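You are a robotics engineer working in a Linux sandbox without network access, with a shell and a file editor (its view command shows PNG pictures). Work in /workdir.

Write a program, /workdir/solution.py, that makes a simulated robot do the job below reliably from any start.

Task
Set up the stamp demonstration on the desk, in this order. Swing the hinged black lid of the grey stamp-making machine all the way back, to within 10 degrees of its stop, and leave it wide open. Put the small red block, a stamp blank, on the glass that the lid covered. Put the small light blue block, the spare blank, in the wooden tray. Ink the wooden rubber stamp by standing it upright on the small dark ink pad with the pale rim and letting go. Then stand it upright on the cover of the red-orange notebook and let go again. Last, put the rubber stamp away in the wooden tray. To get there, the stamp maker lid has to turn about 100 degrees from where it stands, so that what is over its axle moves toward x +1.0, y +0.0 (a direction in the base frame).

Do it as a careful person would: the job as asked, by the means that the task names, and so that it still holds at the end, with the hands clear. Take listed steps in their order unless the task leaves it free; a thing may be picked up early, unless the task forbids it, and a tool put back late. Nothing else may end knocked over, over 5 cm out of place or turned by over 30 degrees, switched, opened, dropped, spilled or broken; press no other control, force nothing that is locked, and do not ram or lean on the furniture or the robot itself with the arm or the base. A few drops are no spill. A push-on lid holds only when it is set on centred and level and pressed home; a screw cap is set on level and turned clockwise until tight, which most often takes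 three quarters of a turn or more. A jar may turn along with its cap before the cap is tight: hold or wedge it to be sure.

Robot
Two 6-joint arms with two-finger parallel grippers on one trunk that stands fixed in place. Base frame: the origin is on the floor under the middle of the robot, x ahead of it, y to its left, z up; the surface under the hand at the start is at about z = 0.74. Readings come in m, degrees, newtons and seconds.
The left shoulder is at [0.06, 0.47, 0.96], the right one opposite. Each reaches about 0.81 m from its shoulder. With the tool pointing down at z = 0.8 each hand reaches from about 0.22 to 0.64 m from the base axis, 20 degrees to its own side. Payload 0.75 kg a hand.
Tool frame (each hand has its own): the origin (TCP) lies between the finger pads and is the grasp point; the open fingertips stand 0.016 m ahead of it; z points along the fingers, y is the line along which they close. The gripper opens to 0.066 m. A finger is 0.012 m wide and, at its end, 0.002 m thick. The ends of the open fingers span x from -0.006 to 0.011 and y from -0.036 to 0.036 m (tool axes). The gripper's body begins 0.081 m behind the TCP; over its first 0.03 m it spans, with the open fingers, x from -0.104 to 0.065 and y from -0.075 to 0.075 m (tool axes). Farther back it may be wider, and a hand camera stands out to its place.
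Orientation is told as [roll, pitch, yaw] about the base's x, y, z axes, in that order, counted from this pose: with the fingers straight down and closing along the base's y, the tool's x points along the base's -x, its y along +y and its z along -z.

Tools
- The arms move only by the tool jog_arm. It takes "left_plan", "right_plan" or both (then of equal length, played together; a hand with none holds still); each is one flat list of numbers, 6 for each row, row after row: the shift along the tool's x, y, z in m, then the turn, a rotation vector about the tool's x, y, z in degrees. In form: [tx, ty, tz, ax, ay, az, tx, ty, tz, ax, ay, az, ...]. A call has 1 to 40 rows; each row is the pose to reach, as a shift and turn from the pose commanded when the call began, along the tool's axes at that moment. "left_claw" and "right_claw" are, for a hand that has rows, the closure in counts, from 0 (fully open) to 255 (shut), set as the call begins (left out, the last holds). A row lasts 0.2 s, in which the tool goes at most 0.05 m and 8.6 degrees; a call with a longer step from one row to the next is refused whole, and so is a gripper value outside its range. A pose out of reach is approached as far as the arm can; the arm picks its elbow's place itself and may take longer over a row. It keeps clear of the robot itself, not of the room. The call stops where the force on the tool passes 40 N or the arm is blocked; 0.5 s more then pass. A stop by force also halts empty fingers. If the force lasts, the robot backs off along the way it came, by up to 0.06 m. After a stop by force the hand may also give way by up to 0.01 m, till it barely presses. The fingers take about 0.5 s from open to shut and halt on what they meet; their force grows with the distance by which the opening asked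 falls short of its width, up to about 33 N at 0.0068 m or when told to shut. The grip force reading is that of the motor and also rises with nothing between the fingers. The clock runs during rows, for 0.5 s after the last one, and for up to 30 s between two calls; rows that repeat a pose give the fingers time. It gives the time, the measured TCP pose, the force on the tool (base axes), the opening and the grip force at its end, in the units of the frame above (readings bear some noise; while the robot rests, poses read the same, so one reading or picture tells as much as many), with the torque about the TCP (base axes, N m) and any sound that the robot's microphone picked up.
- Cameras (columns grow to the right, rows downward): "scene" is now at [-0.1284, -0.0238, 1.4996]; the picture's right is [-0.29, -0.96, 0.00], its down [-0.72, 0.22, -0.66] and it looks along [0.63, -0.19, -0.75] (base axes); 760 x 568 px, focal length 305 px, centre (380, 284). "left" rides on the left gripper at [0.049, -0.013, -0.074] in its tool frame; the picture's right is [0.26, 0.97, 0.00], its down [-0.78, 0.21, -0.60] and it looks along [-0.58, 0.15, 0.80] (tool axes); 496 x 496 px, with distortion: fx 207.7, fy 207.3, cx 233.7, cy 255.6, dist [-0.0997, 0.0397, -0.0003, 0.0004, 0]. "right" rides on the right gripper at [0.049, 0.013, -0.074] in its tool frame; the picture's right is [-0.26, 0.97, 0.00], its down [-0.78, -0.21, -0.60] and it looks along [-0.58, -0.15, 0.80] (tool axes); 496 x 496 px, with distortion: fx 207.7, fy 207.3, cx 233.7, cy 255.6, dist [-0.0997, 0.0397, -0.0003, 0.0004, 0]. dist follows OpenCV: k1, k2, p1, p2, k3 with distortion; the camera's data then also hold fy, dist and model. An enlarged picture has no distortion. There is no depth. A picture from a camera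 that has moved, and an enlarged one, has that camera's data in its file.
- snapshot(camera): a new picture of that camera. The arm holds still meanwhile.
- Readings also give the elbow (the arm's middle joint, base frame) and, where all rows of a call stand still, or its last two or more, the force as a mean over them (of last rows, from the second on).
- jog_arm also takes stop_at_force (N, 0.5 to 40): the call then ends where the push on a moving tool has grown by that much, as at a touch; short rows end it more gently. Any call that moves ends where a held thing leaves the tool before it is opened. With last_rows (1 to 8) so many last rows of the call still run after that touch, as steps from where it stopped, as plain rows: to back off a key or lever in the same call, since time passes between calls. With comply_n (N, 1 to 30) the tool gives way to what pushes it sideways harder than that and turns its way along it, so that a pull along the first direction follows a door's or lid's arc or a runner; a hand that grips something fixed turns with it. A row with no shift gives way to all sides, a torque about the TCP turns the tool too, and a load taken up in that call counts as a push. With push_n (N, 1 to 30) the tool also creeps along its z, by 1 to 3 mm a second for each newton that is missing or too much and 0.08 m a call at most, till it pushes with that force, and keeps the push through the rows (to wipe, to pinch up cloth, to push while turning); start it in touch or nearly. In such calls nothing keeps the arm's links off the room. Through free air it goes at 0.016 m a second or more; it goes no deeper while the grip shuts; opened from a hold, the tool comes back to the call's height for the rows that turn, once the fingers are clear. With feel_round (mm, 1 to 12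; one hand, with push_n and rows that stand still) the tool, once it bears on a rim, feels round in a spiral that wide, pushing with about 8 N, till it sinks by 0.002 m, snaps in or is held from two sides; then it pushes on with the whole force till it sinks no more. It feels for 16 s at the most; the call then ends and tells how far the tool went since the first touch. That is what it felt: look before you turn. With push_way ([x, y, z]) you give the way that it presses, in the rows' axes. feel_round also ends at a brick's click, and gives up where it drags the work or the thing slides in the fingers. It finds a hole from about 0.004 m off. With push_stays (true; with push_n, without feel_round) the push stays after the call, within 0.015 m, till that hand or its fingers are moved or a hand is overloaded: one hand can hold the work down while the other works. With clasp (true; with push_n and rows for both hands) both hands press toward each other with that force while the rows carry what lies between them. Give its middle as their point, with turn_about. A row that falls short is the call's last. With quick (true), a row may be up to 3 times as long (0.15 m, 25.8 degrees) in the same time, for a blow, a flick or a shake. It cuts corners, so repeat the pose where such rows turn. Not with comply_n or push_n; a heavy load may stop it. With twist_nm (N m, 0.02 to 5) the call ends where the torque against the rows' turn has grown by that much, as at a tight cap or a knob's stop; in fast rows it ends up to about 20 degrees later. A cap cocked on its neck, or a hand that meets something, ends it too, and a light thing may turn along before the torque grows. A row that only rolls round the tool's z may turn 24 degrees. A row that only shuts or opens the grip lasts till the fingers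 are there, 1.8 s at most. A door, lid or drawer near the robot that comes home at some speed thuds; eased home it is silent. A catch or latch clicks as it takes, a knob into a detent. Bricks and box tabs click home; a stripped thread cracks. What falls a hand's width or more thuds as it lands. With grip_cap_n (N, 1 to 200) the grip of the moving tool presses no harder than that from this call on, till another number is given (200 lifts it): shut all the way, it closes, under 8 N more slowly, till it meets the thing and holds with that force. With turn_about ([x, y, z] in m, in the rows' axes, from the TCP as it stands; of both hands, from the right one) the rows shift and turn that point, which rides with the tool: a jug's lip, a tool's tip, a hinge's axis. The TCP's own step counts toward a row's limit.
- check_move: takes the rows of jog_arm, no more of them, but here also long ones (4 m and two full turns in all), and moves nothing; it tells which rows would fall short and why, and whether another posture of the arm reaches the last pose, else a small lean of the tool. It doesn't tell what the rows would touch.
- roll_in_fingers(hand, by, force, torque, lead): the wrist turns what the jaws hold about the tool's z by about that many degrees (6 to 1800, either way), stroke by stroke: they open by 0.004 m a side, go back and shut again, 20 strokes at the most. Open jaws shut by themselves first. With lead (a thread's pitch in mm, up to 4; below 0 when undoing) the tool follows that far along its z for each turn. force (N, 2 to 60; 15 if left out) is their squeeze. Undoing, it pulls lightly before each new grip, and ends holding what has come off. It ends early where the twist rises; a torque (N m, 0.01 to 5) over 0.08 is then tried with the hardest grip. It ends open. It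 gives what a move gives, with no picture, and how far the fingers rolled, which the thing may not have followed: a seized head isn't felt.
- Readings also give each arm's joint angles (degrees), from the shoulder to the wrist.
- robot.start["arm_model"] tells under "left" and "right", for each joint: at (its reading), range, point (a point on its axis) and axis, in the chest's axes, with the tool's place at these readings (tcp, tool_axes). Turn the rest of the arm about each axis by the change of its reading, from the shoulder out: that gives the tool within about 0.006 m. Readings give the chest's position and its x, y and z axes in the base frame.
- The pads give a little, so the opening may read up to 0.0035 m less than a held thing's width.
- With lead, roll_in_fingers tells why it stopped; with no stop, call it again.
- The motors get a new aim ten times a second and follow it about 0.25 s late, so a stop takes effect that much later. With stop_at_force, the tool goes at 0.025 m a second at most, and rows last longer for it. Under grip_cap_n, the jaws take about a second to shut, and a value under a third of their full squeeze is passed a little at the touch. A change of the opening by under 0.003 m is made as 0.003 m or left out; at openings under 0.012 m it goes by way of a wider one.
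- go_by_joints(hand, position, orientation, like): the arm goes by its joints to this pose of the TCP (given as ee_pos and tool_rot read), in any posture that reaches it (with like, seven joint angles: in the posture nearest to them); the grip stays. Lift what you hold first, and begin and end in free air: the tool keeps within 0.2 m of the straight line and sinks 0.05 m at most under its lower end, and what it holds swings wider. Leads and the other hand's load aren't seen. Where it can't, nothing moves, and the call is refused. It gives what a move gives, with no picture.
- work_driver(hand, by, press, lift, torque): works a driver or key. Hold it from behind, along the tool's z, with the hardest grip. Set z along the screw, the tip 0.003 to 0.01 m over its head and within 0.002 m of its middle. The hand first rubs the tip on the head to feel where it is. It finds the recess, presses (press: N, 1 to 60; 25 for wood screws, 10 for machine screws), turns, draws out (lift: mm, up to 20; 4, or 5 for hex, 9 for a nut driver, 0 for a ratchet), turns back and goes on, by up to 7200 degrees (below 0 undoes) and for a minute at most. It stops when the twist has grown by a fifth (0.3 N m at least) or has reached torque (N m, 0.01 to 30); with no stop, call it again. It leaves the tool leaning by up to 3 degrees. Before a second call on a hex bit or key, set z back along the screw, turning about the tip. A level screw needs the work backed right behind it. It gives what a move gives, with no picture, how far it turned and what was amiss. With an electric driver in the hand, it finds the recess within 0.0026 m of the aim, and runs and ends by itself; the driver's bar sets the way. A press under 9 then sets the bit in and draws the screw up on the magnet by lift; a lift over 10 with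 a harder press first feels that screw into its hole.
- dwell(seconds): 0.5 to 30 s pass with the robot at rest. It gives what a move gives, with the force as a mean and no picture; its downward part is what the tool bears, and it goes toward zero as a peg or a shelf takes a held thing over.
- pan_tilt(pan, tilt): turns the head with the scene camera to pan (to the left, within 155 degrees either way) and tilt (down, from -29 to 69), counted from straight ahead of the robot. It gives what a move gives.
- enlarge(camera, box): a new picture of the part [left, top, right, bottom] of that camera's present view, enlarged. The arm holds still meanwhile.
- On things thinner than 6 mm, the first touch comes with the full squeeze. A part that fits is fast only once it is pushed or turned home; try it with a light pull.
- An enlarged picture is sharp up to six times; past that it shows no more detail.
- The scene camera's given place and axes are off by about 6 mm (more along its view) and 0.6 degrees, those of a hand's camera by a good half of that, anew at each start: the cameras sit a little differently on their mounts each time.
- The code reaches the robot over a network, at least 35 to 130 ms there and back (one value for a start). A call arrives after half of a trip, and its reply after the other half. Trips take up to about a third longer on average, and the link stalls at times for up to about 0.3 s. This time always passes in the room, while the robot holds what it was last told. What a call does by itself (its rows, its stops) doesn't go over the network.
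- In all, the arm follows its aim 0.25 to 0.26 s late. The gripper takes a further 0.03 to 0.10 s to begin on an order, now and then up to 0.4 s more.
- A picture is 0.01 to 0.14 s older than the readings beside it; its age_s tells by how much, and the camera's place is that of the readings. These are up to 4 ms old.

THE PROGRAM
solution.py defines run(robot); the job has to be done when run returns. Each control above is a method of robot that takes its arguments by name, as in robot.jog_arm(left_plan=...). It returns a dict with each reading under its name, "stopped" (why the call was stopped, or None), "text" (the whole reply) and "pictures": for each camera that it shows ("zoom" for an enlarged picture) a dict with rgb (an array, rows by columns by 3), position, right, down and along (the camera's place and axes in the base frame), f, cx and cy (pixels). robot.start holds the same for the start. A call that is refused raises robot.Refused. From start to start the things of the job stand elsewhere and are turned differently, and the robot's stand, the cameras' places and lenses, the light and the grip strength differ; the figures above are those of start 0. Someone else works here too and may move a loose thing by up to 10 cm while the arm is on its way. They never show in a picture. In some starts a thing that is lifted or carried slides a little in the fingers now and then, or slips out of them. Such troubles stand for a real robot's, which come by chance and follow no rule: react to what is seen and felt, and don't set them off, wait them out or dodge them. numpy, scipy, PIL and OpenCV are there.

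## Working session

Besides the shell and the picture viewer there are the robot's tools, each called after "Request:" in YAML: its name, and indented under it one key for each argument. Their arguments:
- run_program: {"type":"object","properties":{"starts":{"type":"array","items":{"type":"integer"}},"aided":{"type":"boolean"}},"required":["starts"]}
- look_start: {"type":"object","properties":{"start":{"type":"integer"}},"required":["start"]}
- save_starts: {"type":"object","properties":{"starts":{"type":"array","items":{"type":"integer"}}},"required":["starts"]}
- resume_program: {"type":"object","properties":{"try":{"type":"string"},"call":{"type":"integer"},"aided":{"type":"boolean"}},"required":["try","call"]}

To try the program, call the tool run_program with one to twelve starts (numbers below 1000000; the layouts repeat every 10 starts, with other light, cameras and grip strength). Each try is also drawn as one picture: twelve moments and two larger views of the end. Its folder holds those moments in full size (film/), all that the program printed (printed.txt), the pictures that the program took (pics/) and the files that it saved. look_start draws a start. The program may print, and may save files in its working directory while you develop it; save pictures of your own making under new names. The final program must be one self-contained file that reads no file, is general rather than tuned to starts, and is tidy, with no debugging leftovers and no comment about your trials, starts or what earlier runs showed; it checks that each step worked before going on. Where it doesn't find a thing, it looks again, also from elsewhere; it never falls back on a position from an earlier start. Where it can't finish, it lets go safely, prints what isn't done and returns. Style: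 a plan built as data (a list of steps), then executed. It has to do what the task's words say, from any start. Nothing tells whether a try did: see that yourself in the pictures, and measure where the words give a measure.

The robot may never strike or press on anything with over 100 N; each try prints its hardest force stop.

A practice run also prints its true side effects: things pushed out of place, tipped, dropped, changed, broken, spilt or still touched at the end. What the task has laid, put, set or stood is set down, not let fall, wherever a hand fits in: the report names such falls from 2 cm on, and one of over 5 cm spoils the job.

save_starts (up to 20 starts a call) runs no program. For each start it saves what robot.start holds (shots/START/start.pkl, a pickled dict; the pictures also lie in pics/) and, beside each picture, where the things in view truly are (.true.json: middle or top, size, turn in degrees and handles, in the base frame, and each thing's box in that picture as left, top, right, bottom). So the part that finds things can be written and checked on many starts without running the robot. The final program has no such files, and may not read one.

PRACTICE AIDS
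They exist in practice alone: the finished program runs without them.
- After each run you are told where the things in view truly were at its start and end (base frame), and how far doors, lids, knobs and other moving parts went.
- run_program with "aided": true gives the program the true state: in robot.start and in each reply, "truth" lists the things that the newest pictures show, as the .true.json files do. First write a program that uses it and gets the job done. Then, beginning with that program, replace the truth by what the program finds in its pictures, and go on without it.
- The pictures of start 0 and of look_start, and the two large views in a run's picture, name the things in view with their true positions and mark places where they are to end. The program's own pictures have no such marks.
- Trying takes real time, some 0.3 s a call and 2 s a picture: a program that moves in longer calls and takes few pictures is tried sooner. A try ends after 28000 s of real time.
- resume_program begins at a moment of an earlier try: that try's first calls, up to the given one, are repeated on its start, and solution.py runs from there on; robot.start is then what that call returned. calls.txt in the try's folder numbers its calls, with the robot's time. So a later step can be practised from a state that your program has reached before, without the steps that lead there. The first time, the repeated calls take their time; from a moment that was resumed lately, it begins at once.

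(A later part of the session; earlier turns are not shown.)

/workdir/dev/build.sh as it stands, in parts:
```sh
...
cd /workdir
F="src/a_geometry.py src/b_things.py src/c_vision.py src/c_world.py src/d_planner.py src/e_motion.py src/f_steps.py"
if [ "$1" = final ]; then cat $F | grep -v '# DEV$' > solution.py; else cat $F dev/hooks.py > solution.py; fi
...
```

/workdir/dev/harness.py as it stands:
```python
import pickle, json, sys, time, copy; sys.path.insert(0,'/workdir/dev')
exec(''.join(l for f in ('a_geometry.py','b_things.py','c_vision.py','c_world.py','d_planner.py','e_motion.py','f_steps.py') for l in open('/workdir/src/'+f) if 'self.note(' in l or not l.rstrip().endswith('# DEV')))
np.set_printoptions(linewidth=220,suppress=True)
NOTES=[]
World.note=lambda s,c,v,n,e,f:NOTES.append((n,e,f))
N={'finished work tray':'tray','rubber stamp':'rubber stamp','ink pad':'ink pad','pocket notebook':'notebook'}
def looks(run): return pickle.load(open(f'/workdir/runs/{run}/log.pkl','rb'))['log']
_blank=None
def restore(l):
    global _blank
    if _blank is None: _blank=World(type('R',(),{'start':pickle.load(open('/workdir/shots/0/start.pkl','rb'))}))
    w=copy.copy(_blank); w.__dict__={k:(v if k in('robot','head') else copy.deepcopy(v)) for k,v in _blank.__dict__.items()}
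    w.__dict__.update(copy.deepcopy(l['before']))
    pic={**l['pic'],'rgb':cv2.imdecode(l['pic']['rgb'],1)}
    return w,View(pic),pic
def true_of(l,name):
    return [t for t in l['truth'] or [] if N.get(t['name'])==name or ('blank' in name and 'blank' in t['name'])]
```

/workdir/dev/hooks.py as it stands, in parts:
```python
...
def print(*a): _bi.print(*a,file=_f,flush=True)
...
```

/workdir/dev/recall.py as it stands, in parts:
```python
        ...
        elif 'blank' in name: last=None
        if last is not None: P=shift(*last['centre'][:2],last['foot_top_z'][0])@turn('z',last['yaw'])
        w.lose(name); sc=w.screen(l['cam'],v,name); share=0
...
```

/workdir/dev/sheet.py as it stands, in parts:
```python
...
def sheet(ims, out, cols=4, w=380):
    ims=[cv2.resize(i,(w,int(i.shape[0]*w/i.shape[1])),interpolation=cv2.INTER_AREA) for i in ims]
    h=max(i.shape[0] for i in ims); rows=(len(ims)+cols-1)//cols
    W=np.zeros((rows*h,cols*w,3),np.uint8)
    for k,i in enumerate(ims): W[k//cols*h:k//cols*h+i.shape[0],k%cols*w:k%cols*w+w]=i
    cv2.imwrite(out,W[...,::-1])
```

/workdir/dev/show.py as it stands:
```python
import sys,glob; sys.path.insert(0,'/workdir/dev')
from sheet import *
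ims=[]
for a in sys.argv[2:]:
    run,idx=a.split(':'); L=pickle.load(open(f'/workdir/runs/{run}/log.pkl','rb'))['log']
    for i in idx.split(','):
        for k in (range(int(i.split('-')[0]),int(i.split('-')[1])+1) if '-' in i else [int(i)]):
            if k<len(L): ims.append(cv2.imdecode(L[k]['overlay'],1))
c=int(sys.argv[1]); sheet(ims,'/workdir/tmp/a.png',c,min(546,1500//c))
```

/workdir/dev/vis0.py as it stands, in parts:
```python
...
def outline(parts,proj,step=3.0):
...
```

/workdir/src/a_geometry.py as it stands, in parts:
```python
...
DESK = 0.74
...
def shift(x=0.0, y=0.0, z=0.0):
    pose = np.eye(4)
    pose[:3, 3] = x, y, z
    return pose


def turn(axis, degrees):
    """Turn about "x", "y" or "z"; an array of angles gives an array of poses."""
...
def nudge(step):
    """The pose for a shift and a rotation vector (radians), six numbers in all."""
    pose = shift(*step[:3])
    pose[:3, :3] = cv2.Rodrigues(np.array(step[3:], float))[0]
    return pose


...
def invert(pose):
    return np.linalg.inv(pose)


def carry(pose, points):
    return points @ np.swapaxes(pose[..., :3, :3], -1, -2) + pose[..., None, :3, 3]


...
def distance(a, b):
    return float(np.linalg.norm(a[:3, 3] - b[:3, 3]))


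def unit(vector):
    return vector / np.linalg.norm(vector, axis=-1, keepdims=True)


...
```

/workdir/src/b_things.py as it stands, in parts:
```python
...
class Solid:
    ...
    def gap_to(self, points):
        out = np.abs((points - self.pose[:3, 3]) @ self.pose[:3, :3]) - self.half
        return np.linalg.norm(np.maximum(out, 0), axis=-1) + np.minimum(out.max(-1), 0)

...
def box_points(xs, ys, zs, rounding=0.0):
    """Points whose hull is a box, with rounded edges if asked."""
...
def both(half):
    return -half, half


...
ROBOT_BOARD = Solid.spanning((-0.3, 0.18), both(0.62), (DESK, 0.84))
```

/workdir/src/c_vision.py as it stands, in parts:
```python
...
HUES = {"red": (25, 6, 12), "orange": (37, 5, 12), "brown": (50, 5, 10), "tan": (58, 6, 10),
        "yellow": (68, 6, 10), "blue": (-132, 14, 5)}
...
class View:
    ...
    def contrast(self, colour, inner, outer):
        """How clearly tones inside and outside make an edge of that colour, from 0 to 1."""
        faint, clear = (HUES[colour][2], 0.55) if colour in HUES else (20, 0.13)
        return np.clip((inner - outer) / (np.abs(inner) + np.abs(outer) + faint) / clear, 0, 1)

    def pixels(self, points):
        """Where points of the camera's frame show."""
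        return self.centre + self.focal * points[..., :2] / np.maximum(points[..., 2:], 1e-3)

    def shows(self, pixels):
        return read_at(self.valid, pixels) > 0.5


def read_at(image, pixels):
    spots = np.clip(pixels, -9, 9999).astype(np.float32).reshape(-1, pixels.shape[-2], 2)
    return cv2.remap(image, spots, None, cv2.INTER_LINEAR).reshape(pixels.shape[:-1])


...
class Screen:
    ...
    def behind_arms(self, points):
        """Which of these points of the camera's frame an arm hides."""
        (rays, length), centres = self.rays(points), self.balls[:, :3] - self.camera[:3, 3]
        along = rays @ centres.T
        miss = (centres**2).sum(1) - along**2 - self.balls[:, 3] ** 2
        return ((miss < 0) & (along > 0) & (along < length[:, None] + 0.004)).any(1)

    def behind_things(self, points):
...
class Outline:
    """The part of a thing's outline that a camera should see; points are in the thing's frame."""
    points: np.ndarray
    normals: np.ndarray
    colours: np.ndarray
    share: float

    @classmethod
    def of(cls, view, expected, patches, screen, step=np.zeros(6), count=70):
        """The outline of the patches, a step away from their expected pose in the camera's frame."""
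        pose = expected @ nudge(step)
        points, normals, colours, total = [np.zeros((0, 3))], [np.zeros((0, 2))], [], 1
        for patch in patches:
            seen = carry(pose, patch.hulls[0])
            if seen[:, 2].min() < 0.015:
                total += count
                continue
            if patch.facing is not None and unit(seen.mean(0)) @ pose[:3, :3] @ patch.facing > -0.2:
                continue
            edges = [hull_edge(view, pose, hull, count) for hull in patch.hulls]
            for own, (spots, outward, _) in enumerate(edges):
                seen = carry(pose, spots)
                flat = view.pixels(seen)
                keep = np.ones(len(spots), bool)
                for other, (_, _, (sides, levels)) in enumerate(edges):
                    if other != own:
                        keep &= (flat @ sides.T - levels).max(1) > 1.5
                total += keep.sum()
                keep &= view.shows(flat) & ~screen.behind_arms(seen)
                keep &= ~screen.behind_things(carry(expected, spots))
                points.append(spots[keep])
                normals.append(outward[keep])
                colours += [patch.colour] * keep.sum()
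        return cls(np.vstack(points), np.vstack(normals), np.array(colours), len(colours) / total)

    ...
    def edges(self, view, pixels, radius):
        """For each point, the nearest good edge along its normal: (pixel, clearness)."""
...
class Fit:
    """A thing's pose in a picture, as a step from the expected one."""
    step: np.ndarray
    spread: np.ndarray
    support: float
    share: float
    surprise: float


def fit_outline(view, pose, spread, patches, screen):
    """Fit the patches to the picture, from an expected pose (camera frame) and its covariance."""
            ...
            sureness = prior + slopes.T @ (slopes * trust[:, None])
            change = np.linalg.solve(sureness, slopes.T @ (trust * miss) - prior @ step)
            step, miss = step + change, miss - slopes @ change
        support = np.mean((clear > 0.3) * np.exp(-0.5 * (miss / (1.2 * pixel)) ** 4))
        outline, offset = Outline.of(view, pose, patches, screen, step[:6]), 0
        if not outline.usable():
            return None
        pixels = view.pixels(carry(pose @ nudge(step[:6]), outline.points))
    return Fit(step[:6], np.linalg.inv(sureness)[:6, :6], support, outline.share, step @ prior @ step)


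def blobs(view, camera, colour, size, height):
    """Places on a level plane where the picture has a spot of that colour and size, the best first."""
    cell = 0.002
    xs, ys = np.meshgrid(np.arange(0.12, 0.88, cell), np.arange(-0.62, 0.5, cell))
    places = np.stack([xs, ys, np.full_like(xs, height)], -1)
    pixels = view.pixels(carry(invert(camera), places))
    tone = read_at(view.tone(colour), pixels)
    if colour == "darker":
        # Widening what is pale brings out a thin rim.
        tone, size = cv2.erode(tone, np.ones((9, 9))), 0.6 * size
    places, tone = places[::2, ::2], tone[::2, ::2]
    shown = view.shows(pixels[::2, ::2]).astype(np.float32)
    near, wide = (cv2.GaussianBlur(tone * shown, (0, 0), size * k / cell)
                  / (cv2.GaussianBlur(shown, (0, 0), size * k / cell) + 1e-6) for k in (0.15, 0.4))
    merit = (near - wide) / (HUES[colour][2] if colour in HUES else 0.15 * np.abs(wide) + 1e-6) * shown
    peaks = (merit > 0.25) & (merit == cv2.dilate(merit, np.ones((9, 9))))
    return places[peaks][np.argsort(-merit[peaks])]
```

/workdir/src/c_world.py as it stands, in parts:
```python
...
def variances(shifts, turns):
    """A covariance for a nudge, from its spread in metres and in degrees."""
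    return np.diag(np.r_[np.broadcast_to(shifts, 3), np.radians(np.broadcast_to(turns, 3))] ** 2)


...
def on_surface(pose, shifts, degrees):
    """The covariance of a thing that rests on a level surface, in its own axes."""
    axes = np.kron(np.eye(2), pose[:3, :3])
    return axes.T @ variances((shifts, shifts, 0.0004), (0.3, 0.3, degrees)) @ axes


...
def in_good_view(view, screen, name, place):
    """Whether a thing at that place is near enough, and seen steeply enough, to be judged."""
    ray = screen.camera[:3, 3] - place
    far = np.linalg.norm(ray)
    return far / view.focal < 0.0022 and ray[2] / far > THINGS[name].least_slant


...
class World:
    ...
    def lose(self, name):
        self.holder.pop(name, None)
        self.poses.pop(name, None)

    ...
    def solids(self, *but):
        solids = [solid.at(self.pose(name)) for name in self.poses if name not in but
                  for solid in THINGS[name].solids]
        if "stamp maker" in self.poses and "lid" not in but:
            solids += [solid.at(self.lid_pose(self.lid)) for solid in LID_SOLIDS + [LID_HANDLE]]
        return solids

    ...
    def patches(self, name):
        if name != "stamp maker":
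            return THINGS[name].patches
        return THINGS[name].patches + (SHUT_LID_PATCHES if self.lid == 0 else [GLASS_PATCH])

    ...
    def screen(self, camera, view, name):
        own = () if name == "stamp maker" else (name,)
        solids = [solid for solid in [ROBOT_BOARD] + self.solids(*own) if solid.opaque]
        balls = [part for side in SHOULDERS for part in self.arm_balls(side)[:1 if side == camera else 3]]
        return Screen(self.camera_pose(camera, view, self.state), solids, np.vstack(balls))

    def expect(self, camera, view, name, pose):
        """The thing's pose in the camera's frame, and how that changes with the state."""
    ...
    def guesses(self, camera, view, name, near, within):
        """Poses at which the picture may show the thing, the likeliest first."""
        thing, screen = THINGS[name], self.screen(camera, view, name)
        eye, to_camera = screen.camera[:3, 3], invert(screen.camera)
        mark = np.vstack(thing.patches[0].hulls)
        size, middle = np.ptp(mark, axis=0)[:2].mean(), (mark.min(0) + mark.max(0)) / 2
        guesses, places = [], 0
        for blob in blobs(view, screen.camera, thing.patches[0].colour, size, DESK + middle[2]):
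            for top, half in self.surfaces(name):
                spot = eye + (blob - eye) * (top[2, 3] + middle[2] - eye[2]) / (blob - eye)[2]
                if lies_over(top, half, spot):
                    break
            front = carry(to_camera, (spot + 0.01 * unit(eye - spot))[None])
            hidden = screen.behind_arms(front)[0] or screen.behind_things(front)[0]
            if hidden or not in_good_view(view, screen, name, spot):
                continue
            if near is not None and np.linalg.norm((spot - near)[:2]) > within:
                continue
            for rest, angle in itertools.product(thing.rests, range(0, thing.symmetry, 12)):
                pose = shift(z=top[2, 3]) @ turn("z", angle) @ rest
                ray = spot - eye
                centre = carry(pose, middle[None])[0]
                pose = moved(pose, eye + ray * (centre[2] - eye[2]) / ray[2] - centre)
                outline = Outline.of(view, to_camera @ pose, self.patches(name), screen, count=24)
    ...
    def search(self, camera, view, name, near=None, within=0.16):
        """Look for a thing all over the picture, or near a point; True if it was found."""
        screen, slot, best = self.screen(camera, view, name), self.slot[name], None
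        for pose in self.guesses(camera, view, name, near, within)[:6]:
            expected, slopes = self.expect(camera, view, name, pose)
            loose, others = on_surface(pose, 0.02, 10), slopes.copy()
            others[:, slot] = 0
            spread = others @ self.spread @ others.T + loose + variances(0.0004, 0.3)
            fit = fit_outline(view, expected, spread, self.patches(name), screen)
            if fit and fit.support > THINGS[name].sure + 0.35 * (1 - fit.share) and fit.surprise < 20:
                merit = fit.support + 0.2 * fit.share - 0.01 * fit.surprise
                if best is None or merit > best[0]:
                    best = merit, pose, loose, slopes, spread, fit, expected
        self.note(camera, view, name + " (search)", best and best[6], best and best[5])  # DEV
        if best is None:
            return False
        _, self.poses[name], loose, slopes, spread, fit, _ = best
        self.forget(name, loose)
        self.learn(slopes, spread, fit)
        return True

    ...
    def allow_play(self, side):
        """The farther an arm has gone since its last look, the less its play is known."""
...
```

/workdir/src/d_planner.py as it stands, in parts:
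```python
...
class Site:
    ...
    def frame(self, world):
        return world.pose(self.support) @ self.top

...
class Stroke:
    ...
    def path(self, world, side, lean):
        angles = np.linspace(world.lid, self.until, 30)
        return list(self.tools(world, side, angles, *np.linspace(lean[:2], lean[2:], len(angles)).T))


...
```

View /workdir/start0/pics/000_scene.png

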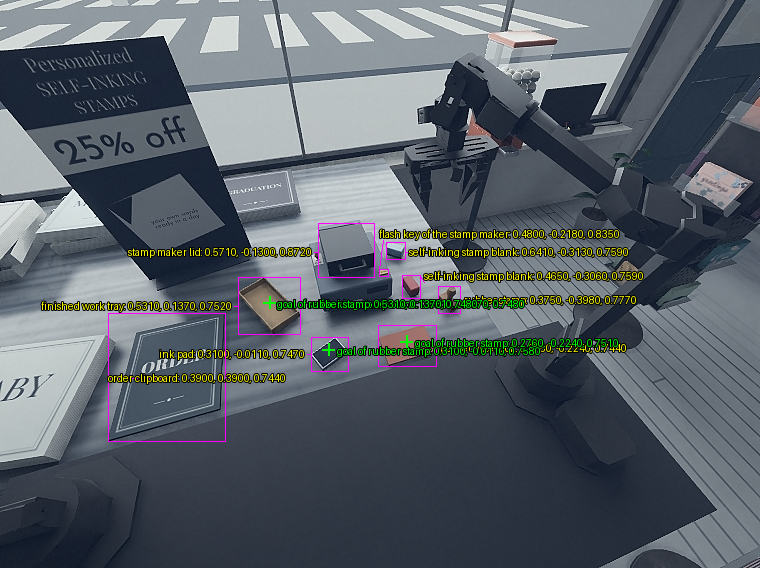

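```bash
cd /workdir && cat dev/sheet.py && python3 dev/show.py 3 007_start3:0,1,2,3,4,5,51,52,53 && grep -n '^  \[' runs/007_start3/log.txt | sed -n '1,8p;45,75p'
```

```text
import sys, pickle, numpy as np, cv2
def sheet(ims, out, cols=4, w=380):
    ims=[cv2.resize(i,(w,int(i.shape[0]*w/i.shape[1])),interpolation=cv2.INTER_AREA) for i in ims]
    h=max(i.shape[0] for i in ims); rows=(len(ims)+cols-1)//cols
    W=np.zeros((rows*h,cols*w,3),np.uint8)
    for k,i in enumerate(ims): W[k//cols*h:k//cols*h+i.shape[0],k%cols*w:k%cols*w+w]=i
    cv2.imwrite(out,W[...,::-1])
3:  [0] scene () 0.6s note*:- tray*:- stam*:0.85/0.7/1 red *:0.96/1.0/0 rubb*:0.96/1.0/1 blue*:0.93/1.0/2 ink *:-
4:  [1] scene () 0.3s stam:0.84/0.9/1 note*:- tray*:0.95/1.0/1 ink *:-
5:  [2] scene ('stamp maker',) 0.2s tray:1.00/0.4/1 stam:0.84/1.0/1 red :0.98/0.6/0 blue:0.92/1.0/1 note*:- ink *:-
10:  [3] left () 0.2s tray:1.00/0.6/5 stam:0.84/0.8/1 note*:- ink *:-
16:  [4] right () 0.2s stam:0.88/0.7/2 red :0.98/1.0/2 rubb:0.95/0.5/1 note*:- ink *:-
19:  [5] right () 0.2s red :0.94/1.0/1 rubb:0.99/1.0/0 blue:0.85/1.0/0 note*:- ink *:-
25:  [6] right () 0.1s stam:0.80/0.5/3 note*:- ink *:-
28:  [7] right () 0.1s stam:0.80/0.4/2 note*:- ink *:-
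220:  [44] left ('blue blank',) 0.2s tray:1.00/0.6/0 blue:0.85/1.0/3 ink *:-
225:  [45] scene ('ink pad',) 0.2s note:1.00/0.4/0 stam:0.94/0.4/1 rubb:0.97/1.0/0 ink *:-
226:  [46] scene ('ink pad',) 0.2s note:1.00/0.5/0 tray:0.97/0.4/0 stam:0.96/0.7/1 red :0.99/0.3/0 blue:0.93/0.4/2 ink *:-
227:  [47] scene ('ink pad',) 0.2s tray:0.91/0.6/1 blue:0.96/0.7/1 ink *:-
228:  [48] scene ('ink pad',) 0.2s stam:0.93/0.5/2 red :1.00/0.5/0 rubb:0.97/0.6/0 ink *:-
229:  [49] scene ('ink pad',) 0.2s tray:0.99/0.5/1 stam:0.89/1.0/1 red :0.90/1.0/0 ink *:-
230:  [50] scene ('ink pad',) 0.2s tray:0.94/1.0/1 stam:0.93/0.2/0 blue:0.95/0.9/1 ink *:-
233:  [51] left ('ink pad',) 0.3s note:1.00/0.3/0 tray:0.90/0.6/0 stam:0.94/0.5/2 red :0.97/1.0/0 blue:0.94/1.0/1 ink *:-
238:  [52] right ('ink pad',) 0.2s note:1.00/0.5/0 stam:0.91/0.8/0 red :0.99/1.0/0 rubb:0.94/0.6/0 ink *:-
241:  [53] right ('ink pad',) 0.1s rubb:0.99/1.0/0 ink *:-
244:  [54] right ('ink pad',) 0.2s note:1.00/0.7/0 stam:0.89/0.3/2 red :0.96/0.9/1 rubb:0.93/0.8/1 ink *:-
247:  [55] right ('ink pad',) 0.2s ink *:-
252:  [56] left ('ink pad',) 0.2s tray:0.99/0.6/0 ink *:-
255:  [57] left ('ink pad',) 0.1s note:1.00/0.5/1 stam:0.88/0.8/0 ink *:-
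258:  [58] left ('ink pad',) 0.2s tray:0.94/1.0/1 stam:1.00/0.2/1 blue:0.81/1.0/2 ink *:-
262:  [59] scene ('ink pad',) 0.2s note:1.00/0.4/0 stam:0.94/0.4/1 rubb:0.97/1.0/0 ink *:-
263:  [60] scene ('ink pad',) 0.3s note:1.00/0.5/0 tray:0.94/0.4/0 stam:0.96/0.7/1 red :0.99/0.3/0 blue:0.96/0.3/1 ink *:-
264:  [61] scene ('ink pad',) 0.2s tray:0.97/0.6/0 blue:0.94/0.6/0 ink *:-
265:  [62] scene ('ink pad',) 0.2s stam:0.93/0.5/1 red :1.00/0.5/0 rubb:0.97/0.6/1 ink *:-
266:  [63] scene ('ink pad',) 0.2s tray:0.96/0.5/0 stam:0.89/1.0/1 red :0.90/1.0/0 ink *:-
267:  [64] scene ('ink pad',) 0.2s tray:0.93/1.0/0 stam:0.93/0.2/0 blue:0.95/0.9/0 ink *:-
270:  [65] left ('ink pad',) 0.3s note:1.00/0.3/1 tray:0.89/0.6/0 stam:0.93/0.5/1 red :0.96/1.0/0 blue:0.96/1.0/1 ink *:-
275:  [66] right ('ink pad',) 0.2s note:1.00/0.5/0 stam:0.92/0.8/0 red :1.00/1.0/0 rubb:0.90/0.6/0 ink *:-
278:  [67] right ('ink pad',) 0.1s stam:0.72/0.2/0 rubb:0.98/1.0/0 ink *:-
281:  [68] right ('ink pad',) 0.3s note:1.00/0.7/0 stam:0.89/0.3/2 red :0.97/0.8/0 rubb:0.96/0.8/1 ink *:-
284:  [69] right ('ink pad',) 0.2s ink *:-
289:  [70] left ('ink pad',) 0.2s tray:0.93/0.6/0 ink *:-
292:  [71] left ('ink pad',) 0.1s note:1.00/0.5/0 stam:0.89/0.8/0 ink *:-
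295:  [72] left ('ink pad',) 0.2s tray:0.95/1.0/1 blue:0.83/1.0/1 ink *:-
299:  [73] scene ('ink pad',) 0.2s note:1.00/0.4/0 stam:0.94/0.4/1 rubb:0.97/1.0/0 ink *:-
300:  [74] scene ('ink pad',) 0.3s note:1.00/0.5/0 tray:1.00/0.4/0 stam:0.96/0.7/1 red :0.99/0.3/0 blue:0.93/0.2/1 ink *:-
```

View /workdir/tmp/a.png

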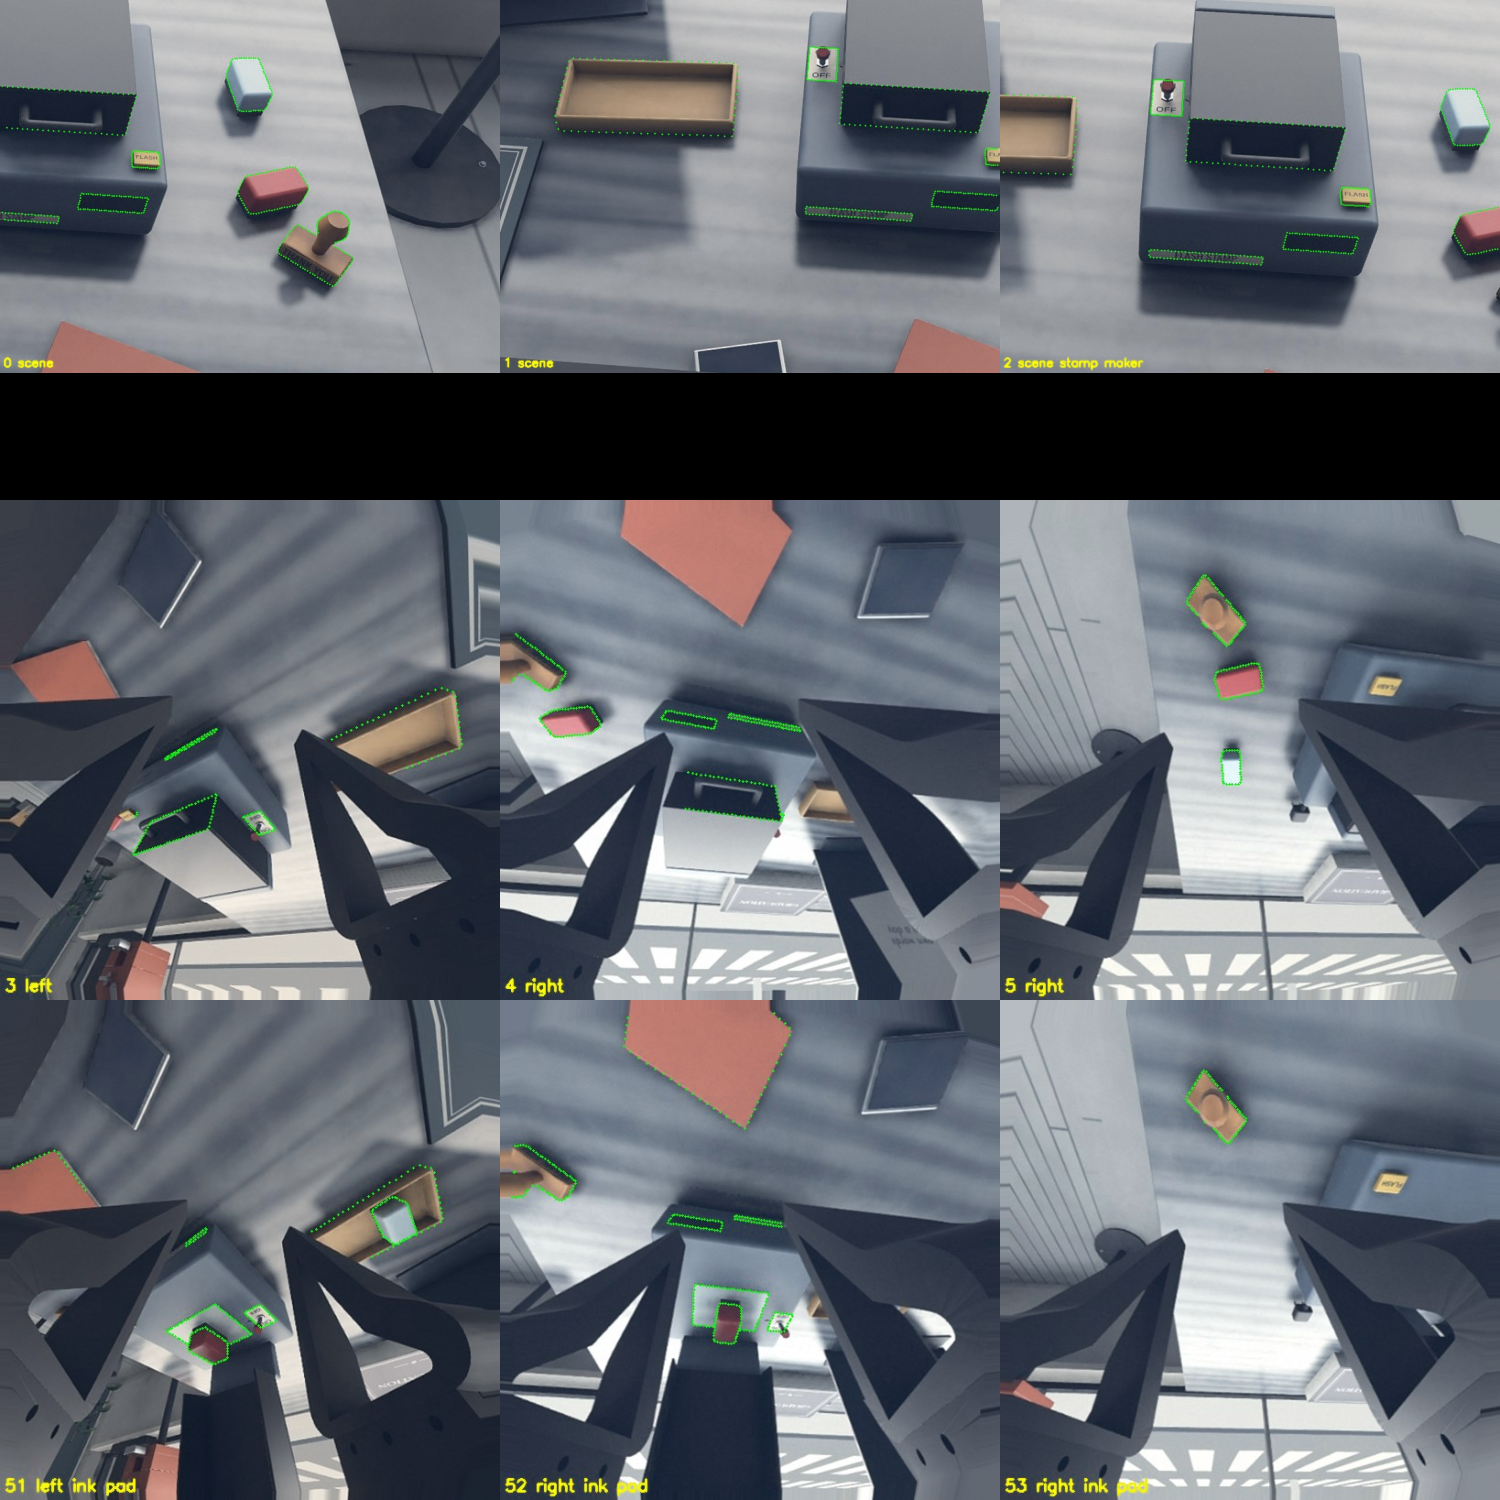

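```bash
cd /workdir && cat > tmp/d1.py <<'E'
import sys; sys.path.insert(0,'/workdir/dev')
from harness import *
from sheet import sheet
L=looks('007_start3'); name='ink pad'; ims=[]
t=[true_of(l,name) for l in L if true_of(l,name)][0][0]; print(t)
P=shift(*t['centre'][:2],t['foot_top_z'][0])@turn('z',t['yaw'])
for i in (1,3,4,46,47,51,52,56,57):
    l=L[i]; w,v,pic=restore(l); sc=w.screen(l['cam'],v,name)
    o=Outline.of(v,invert(sc.camera)@P,w.patches(name),sc)
    b=blobs(v,sc.camera,'darker',0.0645,DESK+0.015)
    d=np.linalg.norm((b-P[:3,3])[:,:2],axis=1)
    exp,slopes=w.expect(l['cam'],v,name,P); sp=slopes@w.spread@slopes.T+on_surface(P,0.01,5)+variances(.0004,.3)
    f=fit_outline(v,exp,sp,w.patches(name),sc)
    print(i,l['cam'],'share %.2f'%o.share,'good',in_good_view(v,sc,name,P[:3,3]),'blob rank',d.argmin(),len(b),'%.3f'%d.min(),f and (round(f.support,2),round(f.share,2),round(f.surprise,1)))
    c=v.pixels(carry(invert(sc.camera),P[None,:3,3]))[0]
    im=np.dstack([v.light*(0.6+0.4*v.valid)]*3)*1.6
    M=np.array([[3,0,225-3*c[0]],[0,3,225-3*c[1]]]); im=np.clip(cv2.warpAffine(im,M,(450,450),flags=cv2.INTER_CUBIC),0,255).astype('u1')
    if f:
        o=Outline.of(v,exp,w.patches(name),sc,f.step); px=v.pixels(carry(exp@nudge(f.step),o.points)); fd,cl=o.edges(v,px,2.5)
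        for q,k in zip(px,cl): cv2.circle(im,tuple((3*(q-c)+225).astype(int)),2,(0,255,0) if k>0.3 else (255,0,0),-1)
    cv2.putText(im,str(i),(5,20),0,0.7,(255,255,0),2); ims.append(im)
sheet(ims,'/workdir/tmp/a.png',3,450)
E
python3 tmp/d1.py
```

```text
{'name': 'ink pad', 'centre': [0.219, 0.068, 0.747], 'size': [0.085, 0.06, 0.015], 'yaw': 103.0, 'tilt': 0, 'foot_top_z': [0.74, 0.755]}
1 scene share 0.46 good True blob rank 4 29 0.009 (np.float64(0.96), np.float64(0.48), np.float64(1.6))
3 left share 0.85 good True blob rank 11 48 0.031 (np.float64(0.76), np.float64(0.93), np.float64(2.6))
4 right share 0.96 good True blob rank 19 41 0.009 (np.float64(0.61), np.float64(0.96), np.float64(1.7))
46 scene share 0.49 good True blob rank 8 19 0.005 (np.float64(0.88), np.float64(0.49), np.float64(0.4))
47 scene share 0.49 good True blob rank 6 25 0.005 (np.float64(0.88), np.float64(0.49), np.float64(0.4))
51 left share 0.83 good True blob rank 12 60 0.008 (np.float64(0.69), np.float64(0.87), np.float64(1.4))
52 right share 0.90 good True blob rank 20 38 0.008 (np.float64(0.66), np.float64(0.94), np.float64(0.3))
56 left share 0.72 good True blob rank 23 51 0.014 (np.float64(0.68), np.float64(0.7), np.float64(0.1))
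57 left share 0.00 good True blob rank 32 33 0.068 None
```

View /workdir/tmp/a.png

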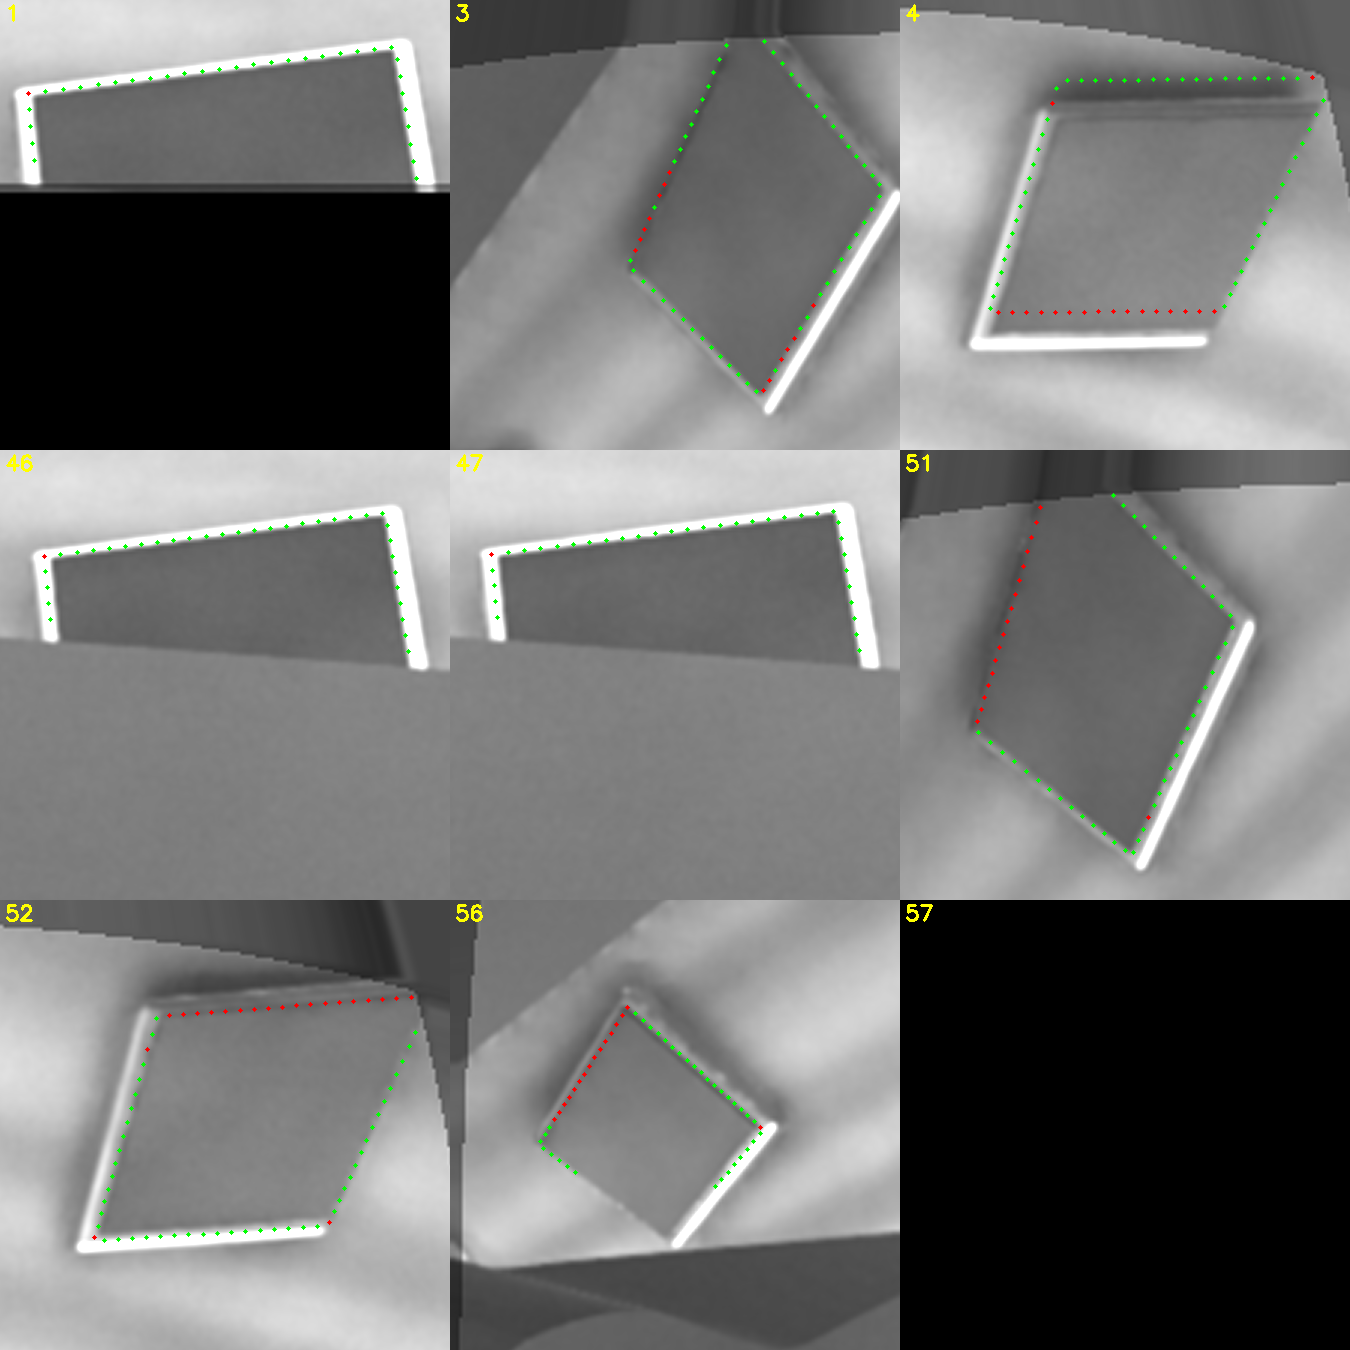

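```bash
cd /workdir && python3 - <<'E'
import re
p='src/c_vision.py'; s=open(p).read()
i=s.index('def blobs(')
s=s[:i]+'''CELL = 0.002


def level_grid(height, cell):
    """Points in rows and columns all over the desk, at that height."""
    xs, ys = np.meshgrid(np.arange(0.12, 0.88, cell), np.arange(-0.62, 0.5, cell))
    return np.stack([xs, ys, np.full_like(xs, height)], -1)


def peaks(places, merit, least):
    tops = (merit > least) & (merit == cv2.dilate(merit, np.ones((9, 9))))
    return places[tops][np.argsort(-merit[tops])]


def blobs(view, screen, colour, size, height):
    """Places on a level plane where the picture has a spot of that colour and size, the best first."""
    places = level_grid(height, 2 * CELL)
    pixels = view.pixels(carry(invert(screen.camera), places))
    tone, shown = read_at(view.tone(colour), pixels), view.shows(pixels).astype(np.float32)
    near, wide = (cv2.GaussianBlur(tone * shown, (0, 0), size * k / CELL)
                  / (cv2.GaussianBlur(shown, (0, 0), size * k / CELL) + 1e-6) for k in (0.15, 0.4))
    return peaks(places, (near - wide) / HUES[colour][2] * shown, 0.25)


def dark_rectangles(view, screen, half, height):
    """Places on a level plane where the picture has a dark rectangle of that size, the best first."""
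    places = level_grid(height, CELL)
    seen = carry(invert(screen.camera), places)
    pixels, few = view.pixels(seen), seen[::4, ::4].reshape(-1, 3)
    free = ~(screen.behind_arms(few) | screen.behind_things(few)).reshape(seen[::4, ::4].shape[:2])
    shown = view.shows(pixels) * cv2.resize(free.astype(np.float32), seen.shape[1::-1])
    slopes = np.array(np.gradient(np.log(np.maximum(read_at(view.light, pixels), 0) + 10)))
    slopes *= shown / (np.hypot(*slopes) + 0.1)
    spots = np.stack(np.meshgrid(*[np.arange(-26, 27) * CELL] * 2), -1)
    merit = np.zeros_like(shown)
    for angle in range(0, 180, 10):
        outside = (np.abs(spots @ turn("z", angle)[:2, :2]) - half).max(-1) / CELL
        normals = np.array(np.gradient(np.tanh(outside)))
        rim = np.hypot(*normals)
        match = sum(cv2.filter2D(slope, -1, normal) for slope, normal in zip(slopes, normals))
        merit = np.maximum(merit, match / np.maximum(cv2.filter2D(shown, -1, rim), 0.5 * rim.sum()))
    return peaks(places, merit, 0.15)
'''
s=s.replace('''        faint, clear = (HUES[colour][2], 0.55) if colour in HUES else (20, 0.13)
        return np.clip((inner - outer) / (np.abs(inner) + np.abs(outer) + faint) / clear, 0, 1)
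''','''        step, level = inner - outer, np.abs(inner) + np.abs(outer)
        if colour in HUES:
            return np.clip(step / (level + HUES[colour][2]) / 0.55, 0, 1)
        return np.interp(step / (level + 20), (0, 0.04, 0.13, 0.35), (0, 0.3, 0.65, 1))
''')
s=s.replace('''    colours: np.ndarray
    share: float

    @classmethod''','''    colours: np.ndarray
    share: float
    framed: float

    @classmethod''')
s=s.replace('''        """The outline of the patches, a step away from their expected pose in the camera's frame."""
        pose = expected @ nudge(step)
        points, normals, colours, total = [np.zeros((0, 3))], [np.zeros((0, 2))], [], 1
''','''        """The outline of the patches, a step away from their expected pose in the camera's frame."""
        pose = expected @ nudge(step)
        points, normals, colours, total, framed = [np.zeros((0, 3))], [np.zeros((0, 2))], [], 1, 0
''')
s=s.replace('''                keep &= ~screen.behind_things(carry(expected, spots))
''','''                framed += keep.sum()
                keep &= ~screen.behind_things(carry(expected, spots))
''')
s=s.replace("np.array(colours), len(colours) / total)","np.array(colours), len(colours) / total, framed / total)")
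s=s.replace('''    """The part of a thing's outline that a camera should see; points are in the thing's frame."""
''','''    """The part of a thing's outline that a camera should see; points are in the thing's frame.

    Of the whole outline, framed is the part in the picture and clear of the arms, and share
    the part that no other thing hides either.
    """
''')
s=s.replace('''    support: float
    share: float
''','''    support: float
    share: float
    framed: float
''').replace("support, outline.share, step @ prior @ step)","support, outline.share, outline.framed,\n               step @ prior @ step)")
open(p,'w').write(s)

p='src/c_world.py'; s=open(p).read()
s=s.replace('''        for blob in blobs(view, screen.camera, thing.patches[0].colour, size, DESK + middle[2]):
''','''        if thing.patches[0].colour in HUES:
            spots = blobs(view, screen, thing.patches[0].colour, size, DESK + middle[2])
        else:
            spots = dark_rectangles(view, screen, mark[:, :2].max(0), DESK + middle[2])
        for blob in spots:
''')
s=s.replace('''            front = carry(to_camera, (spot + 0.01 * unit(eye - spot))[None])
            hidden = screen.behind_arms(front)[0] or screen.behind_things(front)[0]
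            if hidden or not in_good_view(view, screen, name, spot):
''','''            taken = any(solid.gap_to(spot) < 0 for solid in screen.solids)
            if taken or not in_good_view(view, screen, name, spot):
''')
s=s.replace("0.35 * (1 - fit.share) and fit.surprise < 20","0.35 * (1 - fit.framed) and fit.share > 0.35 and fit.surprise < 20")
open(p,'w').write(s)
E
python3 dev/recall.py "ink pad" 1 007_start3 006_start0 & python3 dev/recall.py "ink pad" 1 007_start1 007_start2; wait
```

```text
007_start1 FP70l(0.87/0.6@[0.44 0.15 0.74]) miss73l FP89l(0.91/0.4@[0.49 0.01 0.74])
007_start2 FP5r(0.82/0.6@[ 0.69 -0.31  0.74]) miss39l miss58r miss61r miss62r FP68r(0.91/0.5@[0.17 0.02 0.74])
ink pad {'hit': 19, 'miss': 5, 'fp': 4, 'na': 150} 119s
007_start3 FP0s(0.81/1.0@[ 0.59 -0.1   0.74]) miss3l miss4r FP23s(0.81/0.4@[ 0.44 -0.01  0.74]) miss51l miss52r miss65l miss66r FP74s(0.83/0.4@[ 0.44 -0.01  0.74]) miss79l miss80r miss93l miss94r miss107l miss108r
006_start0 miss4r miss44l miss45l FP66r(0.96/0.4@[0.48 0.12 0.74]) miss75s FP82l(0.92/0.5@[0.48 0.12 0.74]) FP83l(0.86/0.7@[0.54 0.15 0.74]) FP84l(0.85/0.7@[0.54 0.15 0.74])
ink pad {'hit': 7, 'miss': 16, 'fp': 7, 'na': 167} 131s
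```

```bash
cd /workdir && cat > tmp/d2.py <<'E'
import sys; sys.path.insert(0,'/workdir/dev')
from harness import *
name='ink pad'; rows=[]
for run in sys.argv[2:]:
    L=looks(run); last=None
    for i,l in list(enumerate(L))[:100]:
        t=true_of(l,name)
        if t: last=t[0]
        if last is None: last=[true_of(l,name) for l in L if true_of(l,name)][0][0]
        w,v,pic=restore(l); cam=l['cam']
        if cam!='scene': w.allow_play(cam)
        w.lose(name); sc=w.screen(cam,v,name); seen=[]
        for pose in w.guesses(cam,v,name,None,0)[:6]:
            exp,slopes=w.expect(cam,v,name,pose); slopes[:,w.slot[name]]=0
            f=fit_outline(v,exp,slopes@w.spread@slopes.T+on_surface(pose,0.02,10)+variances(.0004,.3),w.patches(name),sc)
            if not f or f.support<0.6 or f.surprise>20: continue
            P=sc.camera@exp@nudge(f.step)
            if any(distance(P,q)<0.003 for q in seen): continue
            seen.append(P)
            o=Outline.of(v,exp,w.patches(name),sc,f.step); px=v.pixels(carry(exp@nudge(f.step),o.points)); fd,cl=o.edges(v,px,2.5)
            mm=0.001*v.focal/np.linalg.norm(exp[:3,3])
            prof=np.array([read_at(v.light,(px+o.normals*mm*k)[None])[0] for k in (-4,1,2,3,4,9,12)])
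            rim=prof[1:5].max(0); ridge=np.mean(rim>1.15*np.maximum(prof[0],prof[5:].max(0))+3)
            gap=min(s.gap_to(carry(P,box_points(both(.038),both(.026),(0.008,0.008)))).min() for s in [ROBOT_BOARD]+w.solids(name))
            err=np.linalg.norm(P[:2,3]-last['centre'][:2])
            rows.append((run,i,cam[0],err,f.support,cl.mean(),f.share,f.framed,ridge,gap,P[0,3],P[1,3]))
pickle.dump(rows,open(sys.argv[1],'wb'))
E
python3 tmp/d2.py tmp/r1.pkl 007_start3 006_start0 & python3 tmp/d2.py tmp/r2.pkl 007_start1 007_start2; wait
python3 - <<'E'
import pickle
R=pickle.load(open('/workdir/tmp/r1.pkl','rb'))+pickle.load(open('/workdir/tmp/r2.pkl','rb'))
f=lambda r:f"{r[0][-6:]} {r[1]:3d}{r[2]} err{r[3]*1000:4.0f} sup{r[4]:.2f} cl{r[5]:.2f} sh{r[6]:.2f} fr{r[7]:.2f} ridge{r[8]:.2f} gap{r[9]*1000:.0f} @{r[10]:.2f},{r[11]:.2f}"
T=[r for r in R if r[3]<0.015]; F=[r for r in R if r[3]>=0.015]
print(len(T),len(F))
for r in T[::2][:45]: print(f(r))
print()
for r in sorted(F,key=lambda r:-r[4]-r[8])[:22]: print(f(r))
E
```

```text
52 176
start3  31r err  10 sup0.67 cl0.48 sh0.48 fr0.48 ridge0.59 gap8 @0.22,0.06
start3  40l err   7 sup0.66 cl0.55 sh0.72 fr0.72 ridge0.45 gap13 @0.23,0.07
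start3  65l err   4 sup0.66 cl0.50 sh0.87 fr0.87 ridge0.18 gap6 @0.22,0.06
start3  79l err   4 sup0.71 cl0.56 sh0.87 fr0.87 ridge0.19 gap6 @0.22,0.06
start3  94r err   4 sup0.61 cl0.54 sh0.93 fr0.93 ridge0.24 gap8 @0.22,0.07
start0   3l err   8 sup1.00 cl0.68 sh0.62 fr0.62 ridge0.62 gap90 @0.31,-0.00
start0  41r err   1 sup0.88 cl0.52 sh0.62 fr0.62 ridge0.36 gap62 @0.31,-0.01
start0  43s err   1 sup0.98 cl0.97 sh0.70 fr0.70 ridge0.94 gap62 @0.31,-0.01
start0  76s err   2 sup0.99 cl1.00 sh0.99 fr0.99 ridge0.91 gap92 @0.31,-0.01
start1  39s err   2 sup1.00 cl1.00 sh0.62 fr0.99 ridge1.00 gap12 @0.24,0.23
start1  60s err   5 sup1.00 cl1.00 sh0.65 fr0.99 ridge1.00 gap16 @0.24,0.23
start1  67l err   3 sup0.78 cl0.74 sh0.62 fr0.96 ridge0.55 gap9 @0.23,0.23
start1  68l err  13 sup0.61 cl0.55 sh0.77 fr0.90 ridge0.58 gap17 @0.23,0.24
start1  76l err  13 sup0.69 cl0.63 sh0.49 fr0.59 ridge0.51 gap11 @0.23,0.24
start2   2s err  10 sup0.92 cl0.97 sh0.59 fr0.59 ridge0.62 gap64 @0.35,0.04
start2   3l err   8 sup0.86 cl0.72 sh0.73 fr0.73 ridge0.60 gap67 @0.34,0.03
start2  12s err   6 sup0.92 cl0.96 sh0.59 fr0.59 ridge0.62 gap63 @0.35,0.04
start2  23s err   3 sup0.93 cl0.97 sh0.99 fr0.99 ridge0.74 gap63 @0.35,0.03
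start2  36r err   2 sup1.00 cl0.79 sh0.54 fr0.54 ridge0.84 gap58 @0.35,0.03
start2  36r err  14 sup0.64 cl0.53 sh0.56 fr0.56 ridge0.30 gap55 @0.35,0.04
start2  55r err   2 sup0.86 cl0.77 sh0.52 fr0.69 ridge0.73 gap56 @0.35,0.03
start2  59s err   1 sup0.98 cl0.97 sh0.66 fr0.68 ridge1.00 gap11 @0.35,0.03
start2  60s err  13 sup0.68 cl0.66 sh0.54 fr0.66 ridge0.26 gap15 @0.35,0.02
start2  66r err  14 sup0.75 cl0.65 sh0.61 fr0.61 ridge0.26 gap75 @0.34,0.03
start2  69r err   1 sup1.00 cl0.78 sh0.55 fr0.55 ridge0.74 gap63 @0.35,0.03
start2  71s err   1 sup0.95 cl0.95 sh0.99 fr0.99 ridge0.74 gap63 @0.35,0.03

start1  60s err 259 sup1.00 cl0.74 sh0.23 fr0.39 ridge1.00 gap-3 @0.48,0.14
start1  49s err 261 sup0.99 cl0.80 sh0.48 fr0.63 ridge1.00 gap2 @0.48,0.13
start3  22r err 371 sup0.94 cl0.89 sh0.24 fr0.24 ridge0.94 gap6 @0.58,0.15
start3  44l err 379 sup0.83 cl0.82 sh0.58 fr0.58 ridge0.80 gap42 @0.45,0.37
start0  66r err 206 sup0.96 cl0.83 sh0.44 fr0.74 ridge0.64 gap-2 @0.48,0.12
start1  82s err 266 sup0.83 cl0.72 sh0.42 fr0.44 ridge0.73 gap-3 @0.48,0.12
start3  74s err 236 sup0.83 cl0.66 sh0.42 fr0.99 ridge0.67 gap-8 @0.44,-0.01
start3  23s err 237 sup0.81 cl0.63 sh0.44 fr0.99 ridge0.65 gap-8 @0.44,-0.01
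start0  85l err 315 sup0.77 cl0.66 sh0.51 fr0.99 ridge0.67 gap3 @0.57,0.17
start1  27s err 315 sup0.80 cl0.66 sh0.46 fr0.99 ridge0.61 gap-8 @0.44,-0.01
start3  86l err 399 sup0.71 cl0.62 sh0.54 fr0.99 ridge0.68 gap-0 @0.56,0.28
start2  78l err 276 sup0.70 cl0.59 sh0.46 fr0.89 ridge0.70 gap-0 @0.57,0.20
start0  49l err 348 sup0.68 cl0.62 sh0.58 fr0.61 ridge0.68 gap3 @0.60,0.18
start1  91s err 262 sup0.75 cl0.70 sh0.65 fr0.99 ridge0.61 gap-3 @0.48,0.14
start2  19r err 278 sup0.92 cl0.76 sh0.51 fr0.58 ridge0.43 gap-3 @0.58,0.20
start3  44l err 362 sup0.68 cl0.69 sh0.51 fr0.51 ridge0.67 gap43 @0.44,0.36
start0  31s err 185 sup0.74 cl0.61 sh0.48 fr0.99 ridge0.59 gap-8 @0.49,-0.06
start0  76s err 188 sup0.79 cl0.65 sh0.55 fr0.99 ridge0.51 gap-8 @0.49,-0.06
start0  71r err 205 sup0.84 cl0.70 sh0.28 fr0.79 ridge0.45 gap0 @0.28,-0.21
start3   0s err 405 sup0.81 cl0.81 sh0.99 fr0.99 ridge0.47 gap380 @0.59,-0.10
start0  75s err 202 sup0.77 cl0.65 sh0.56 fr0.99 ridge0.47 gap-3 @0.48,0.10
start0   0s err 345 sup0.78 cl0.78 sh0.99 fr0.99 ridge0.47 gap420 @0.63,-0.15
```

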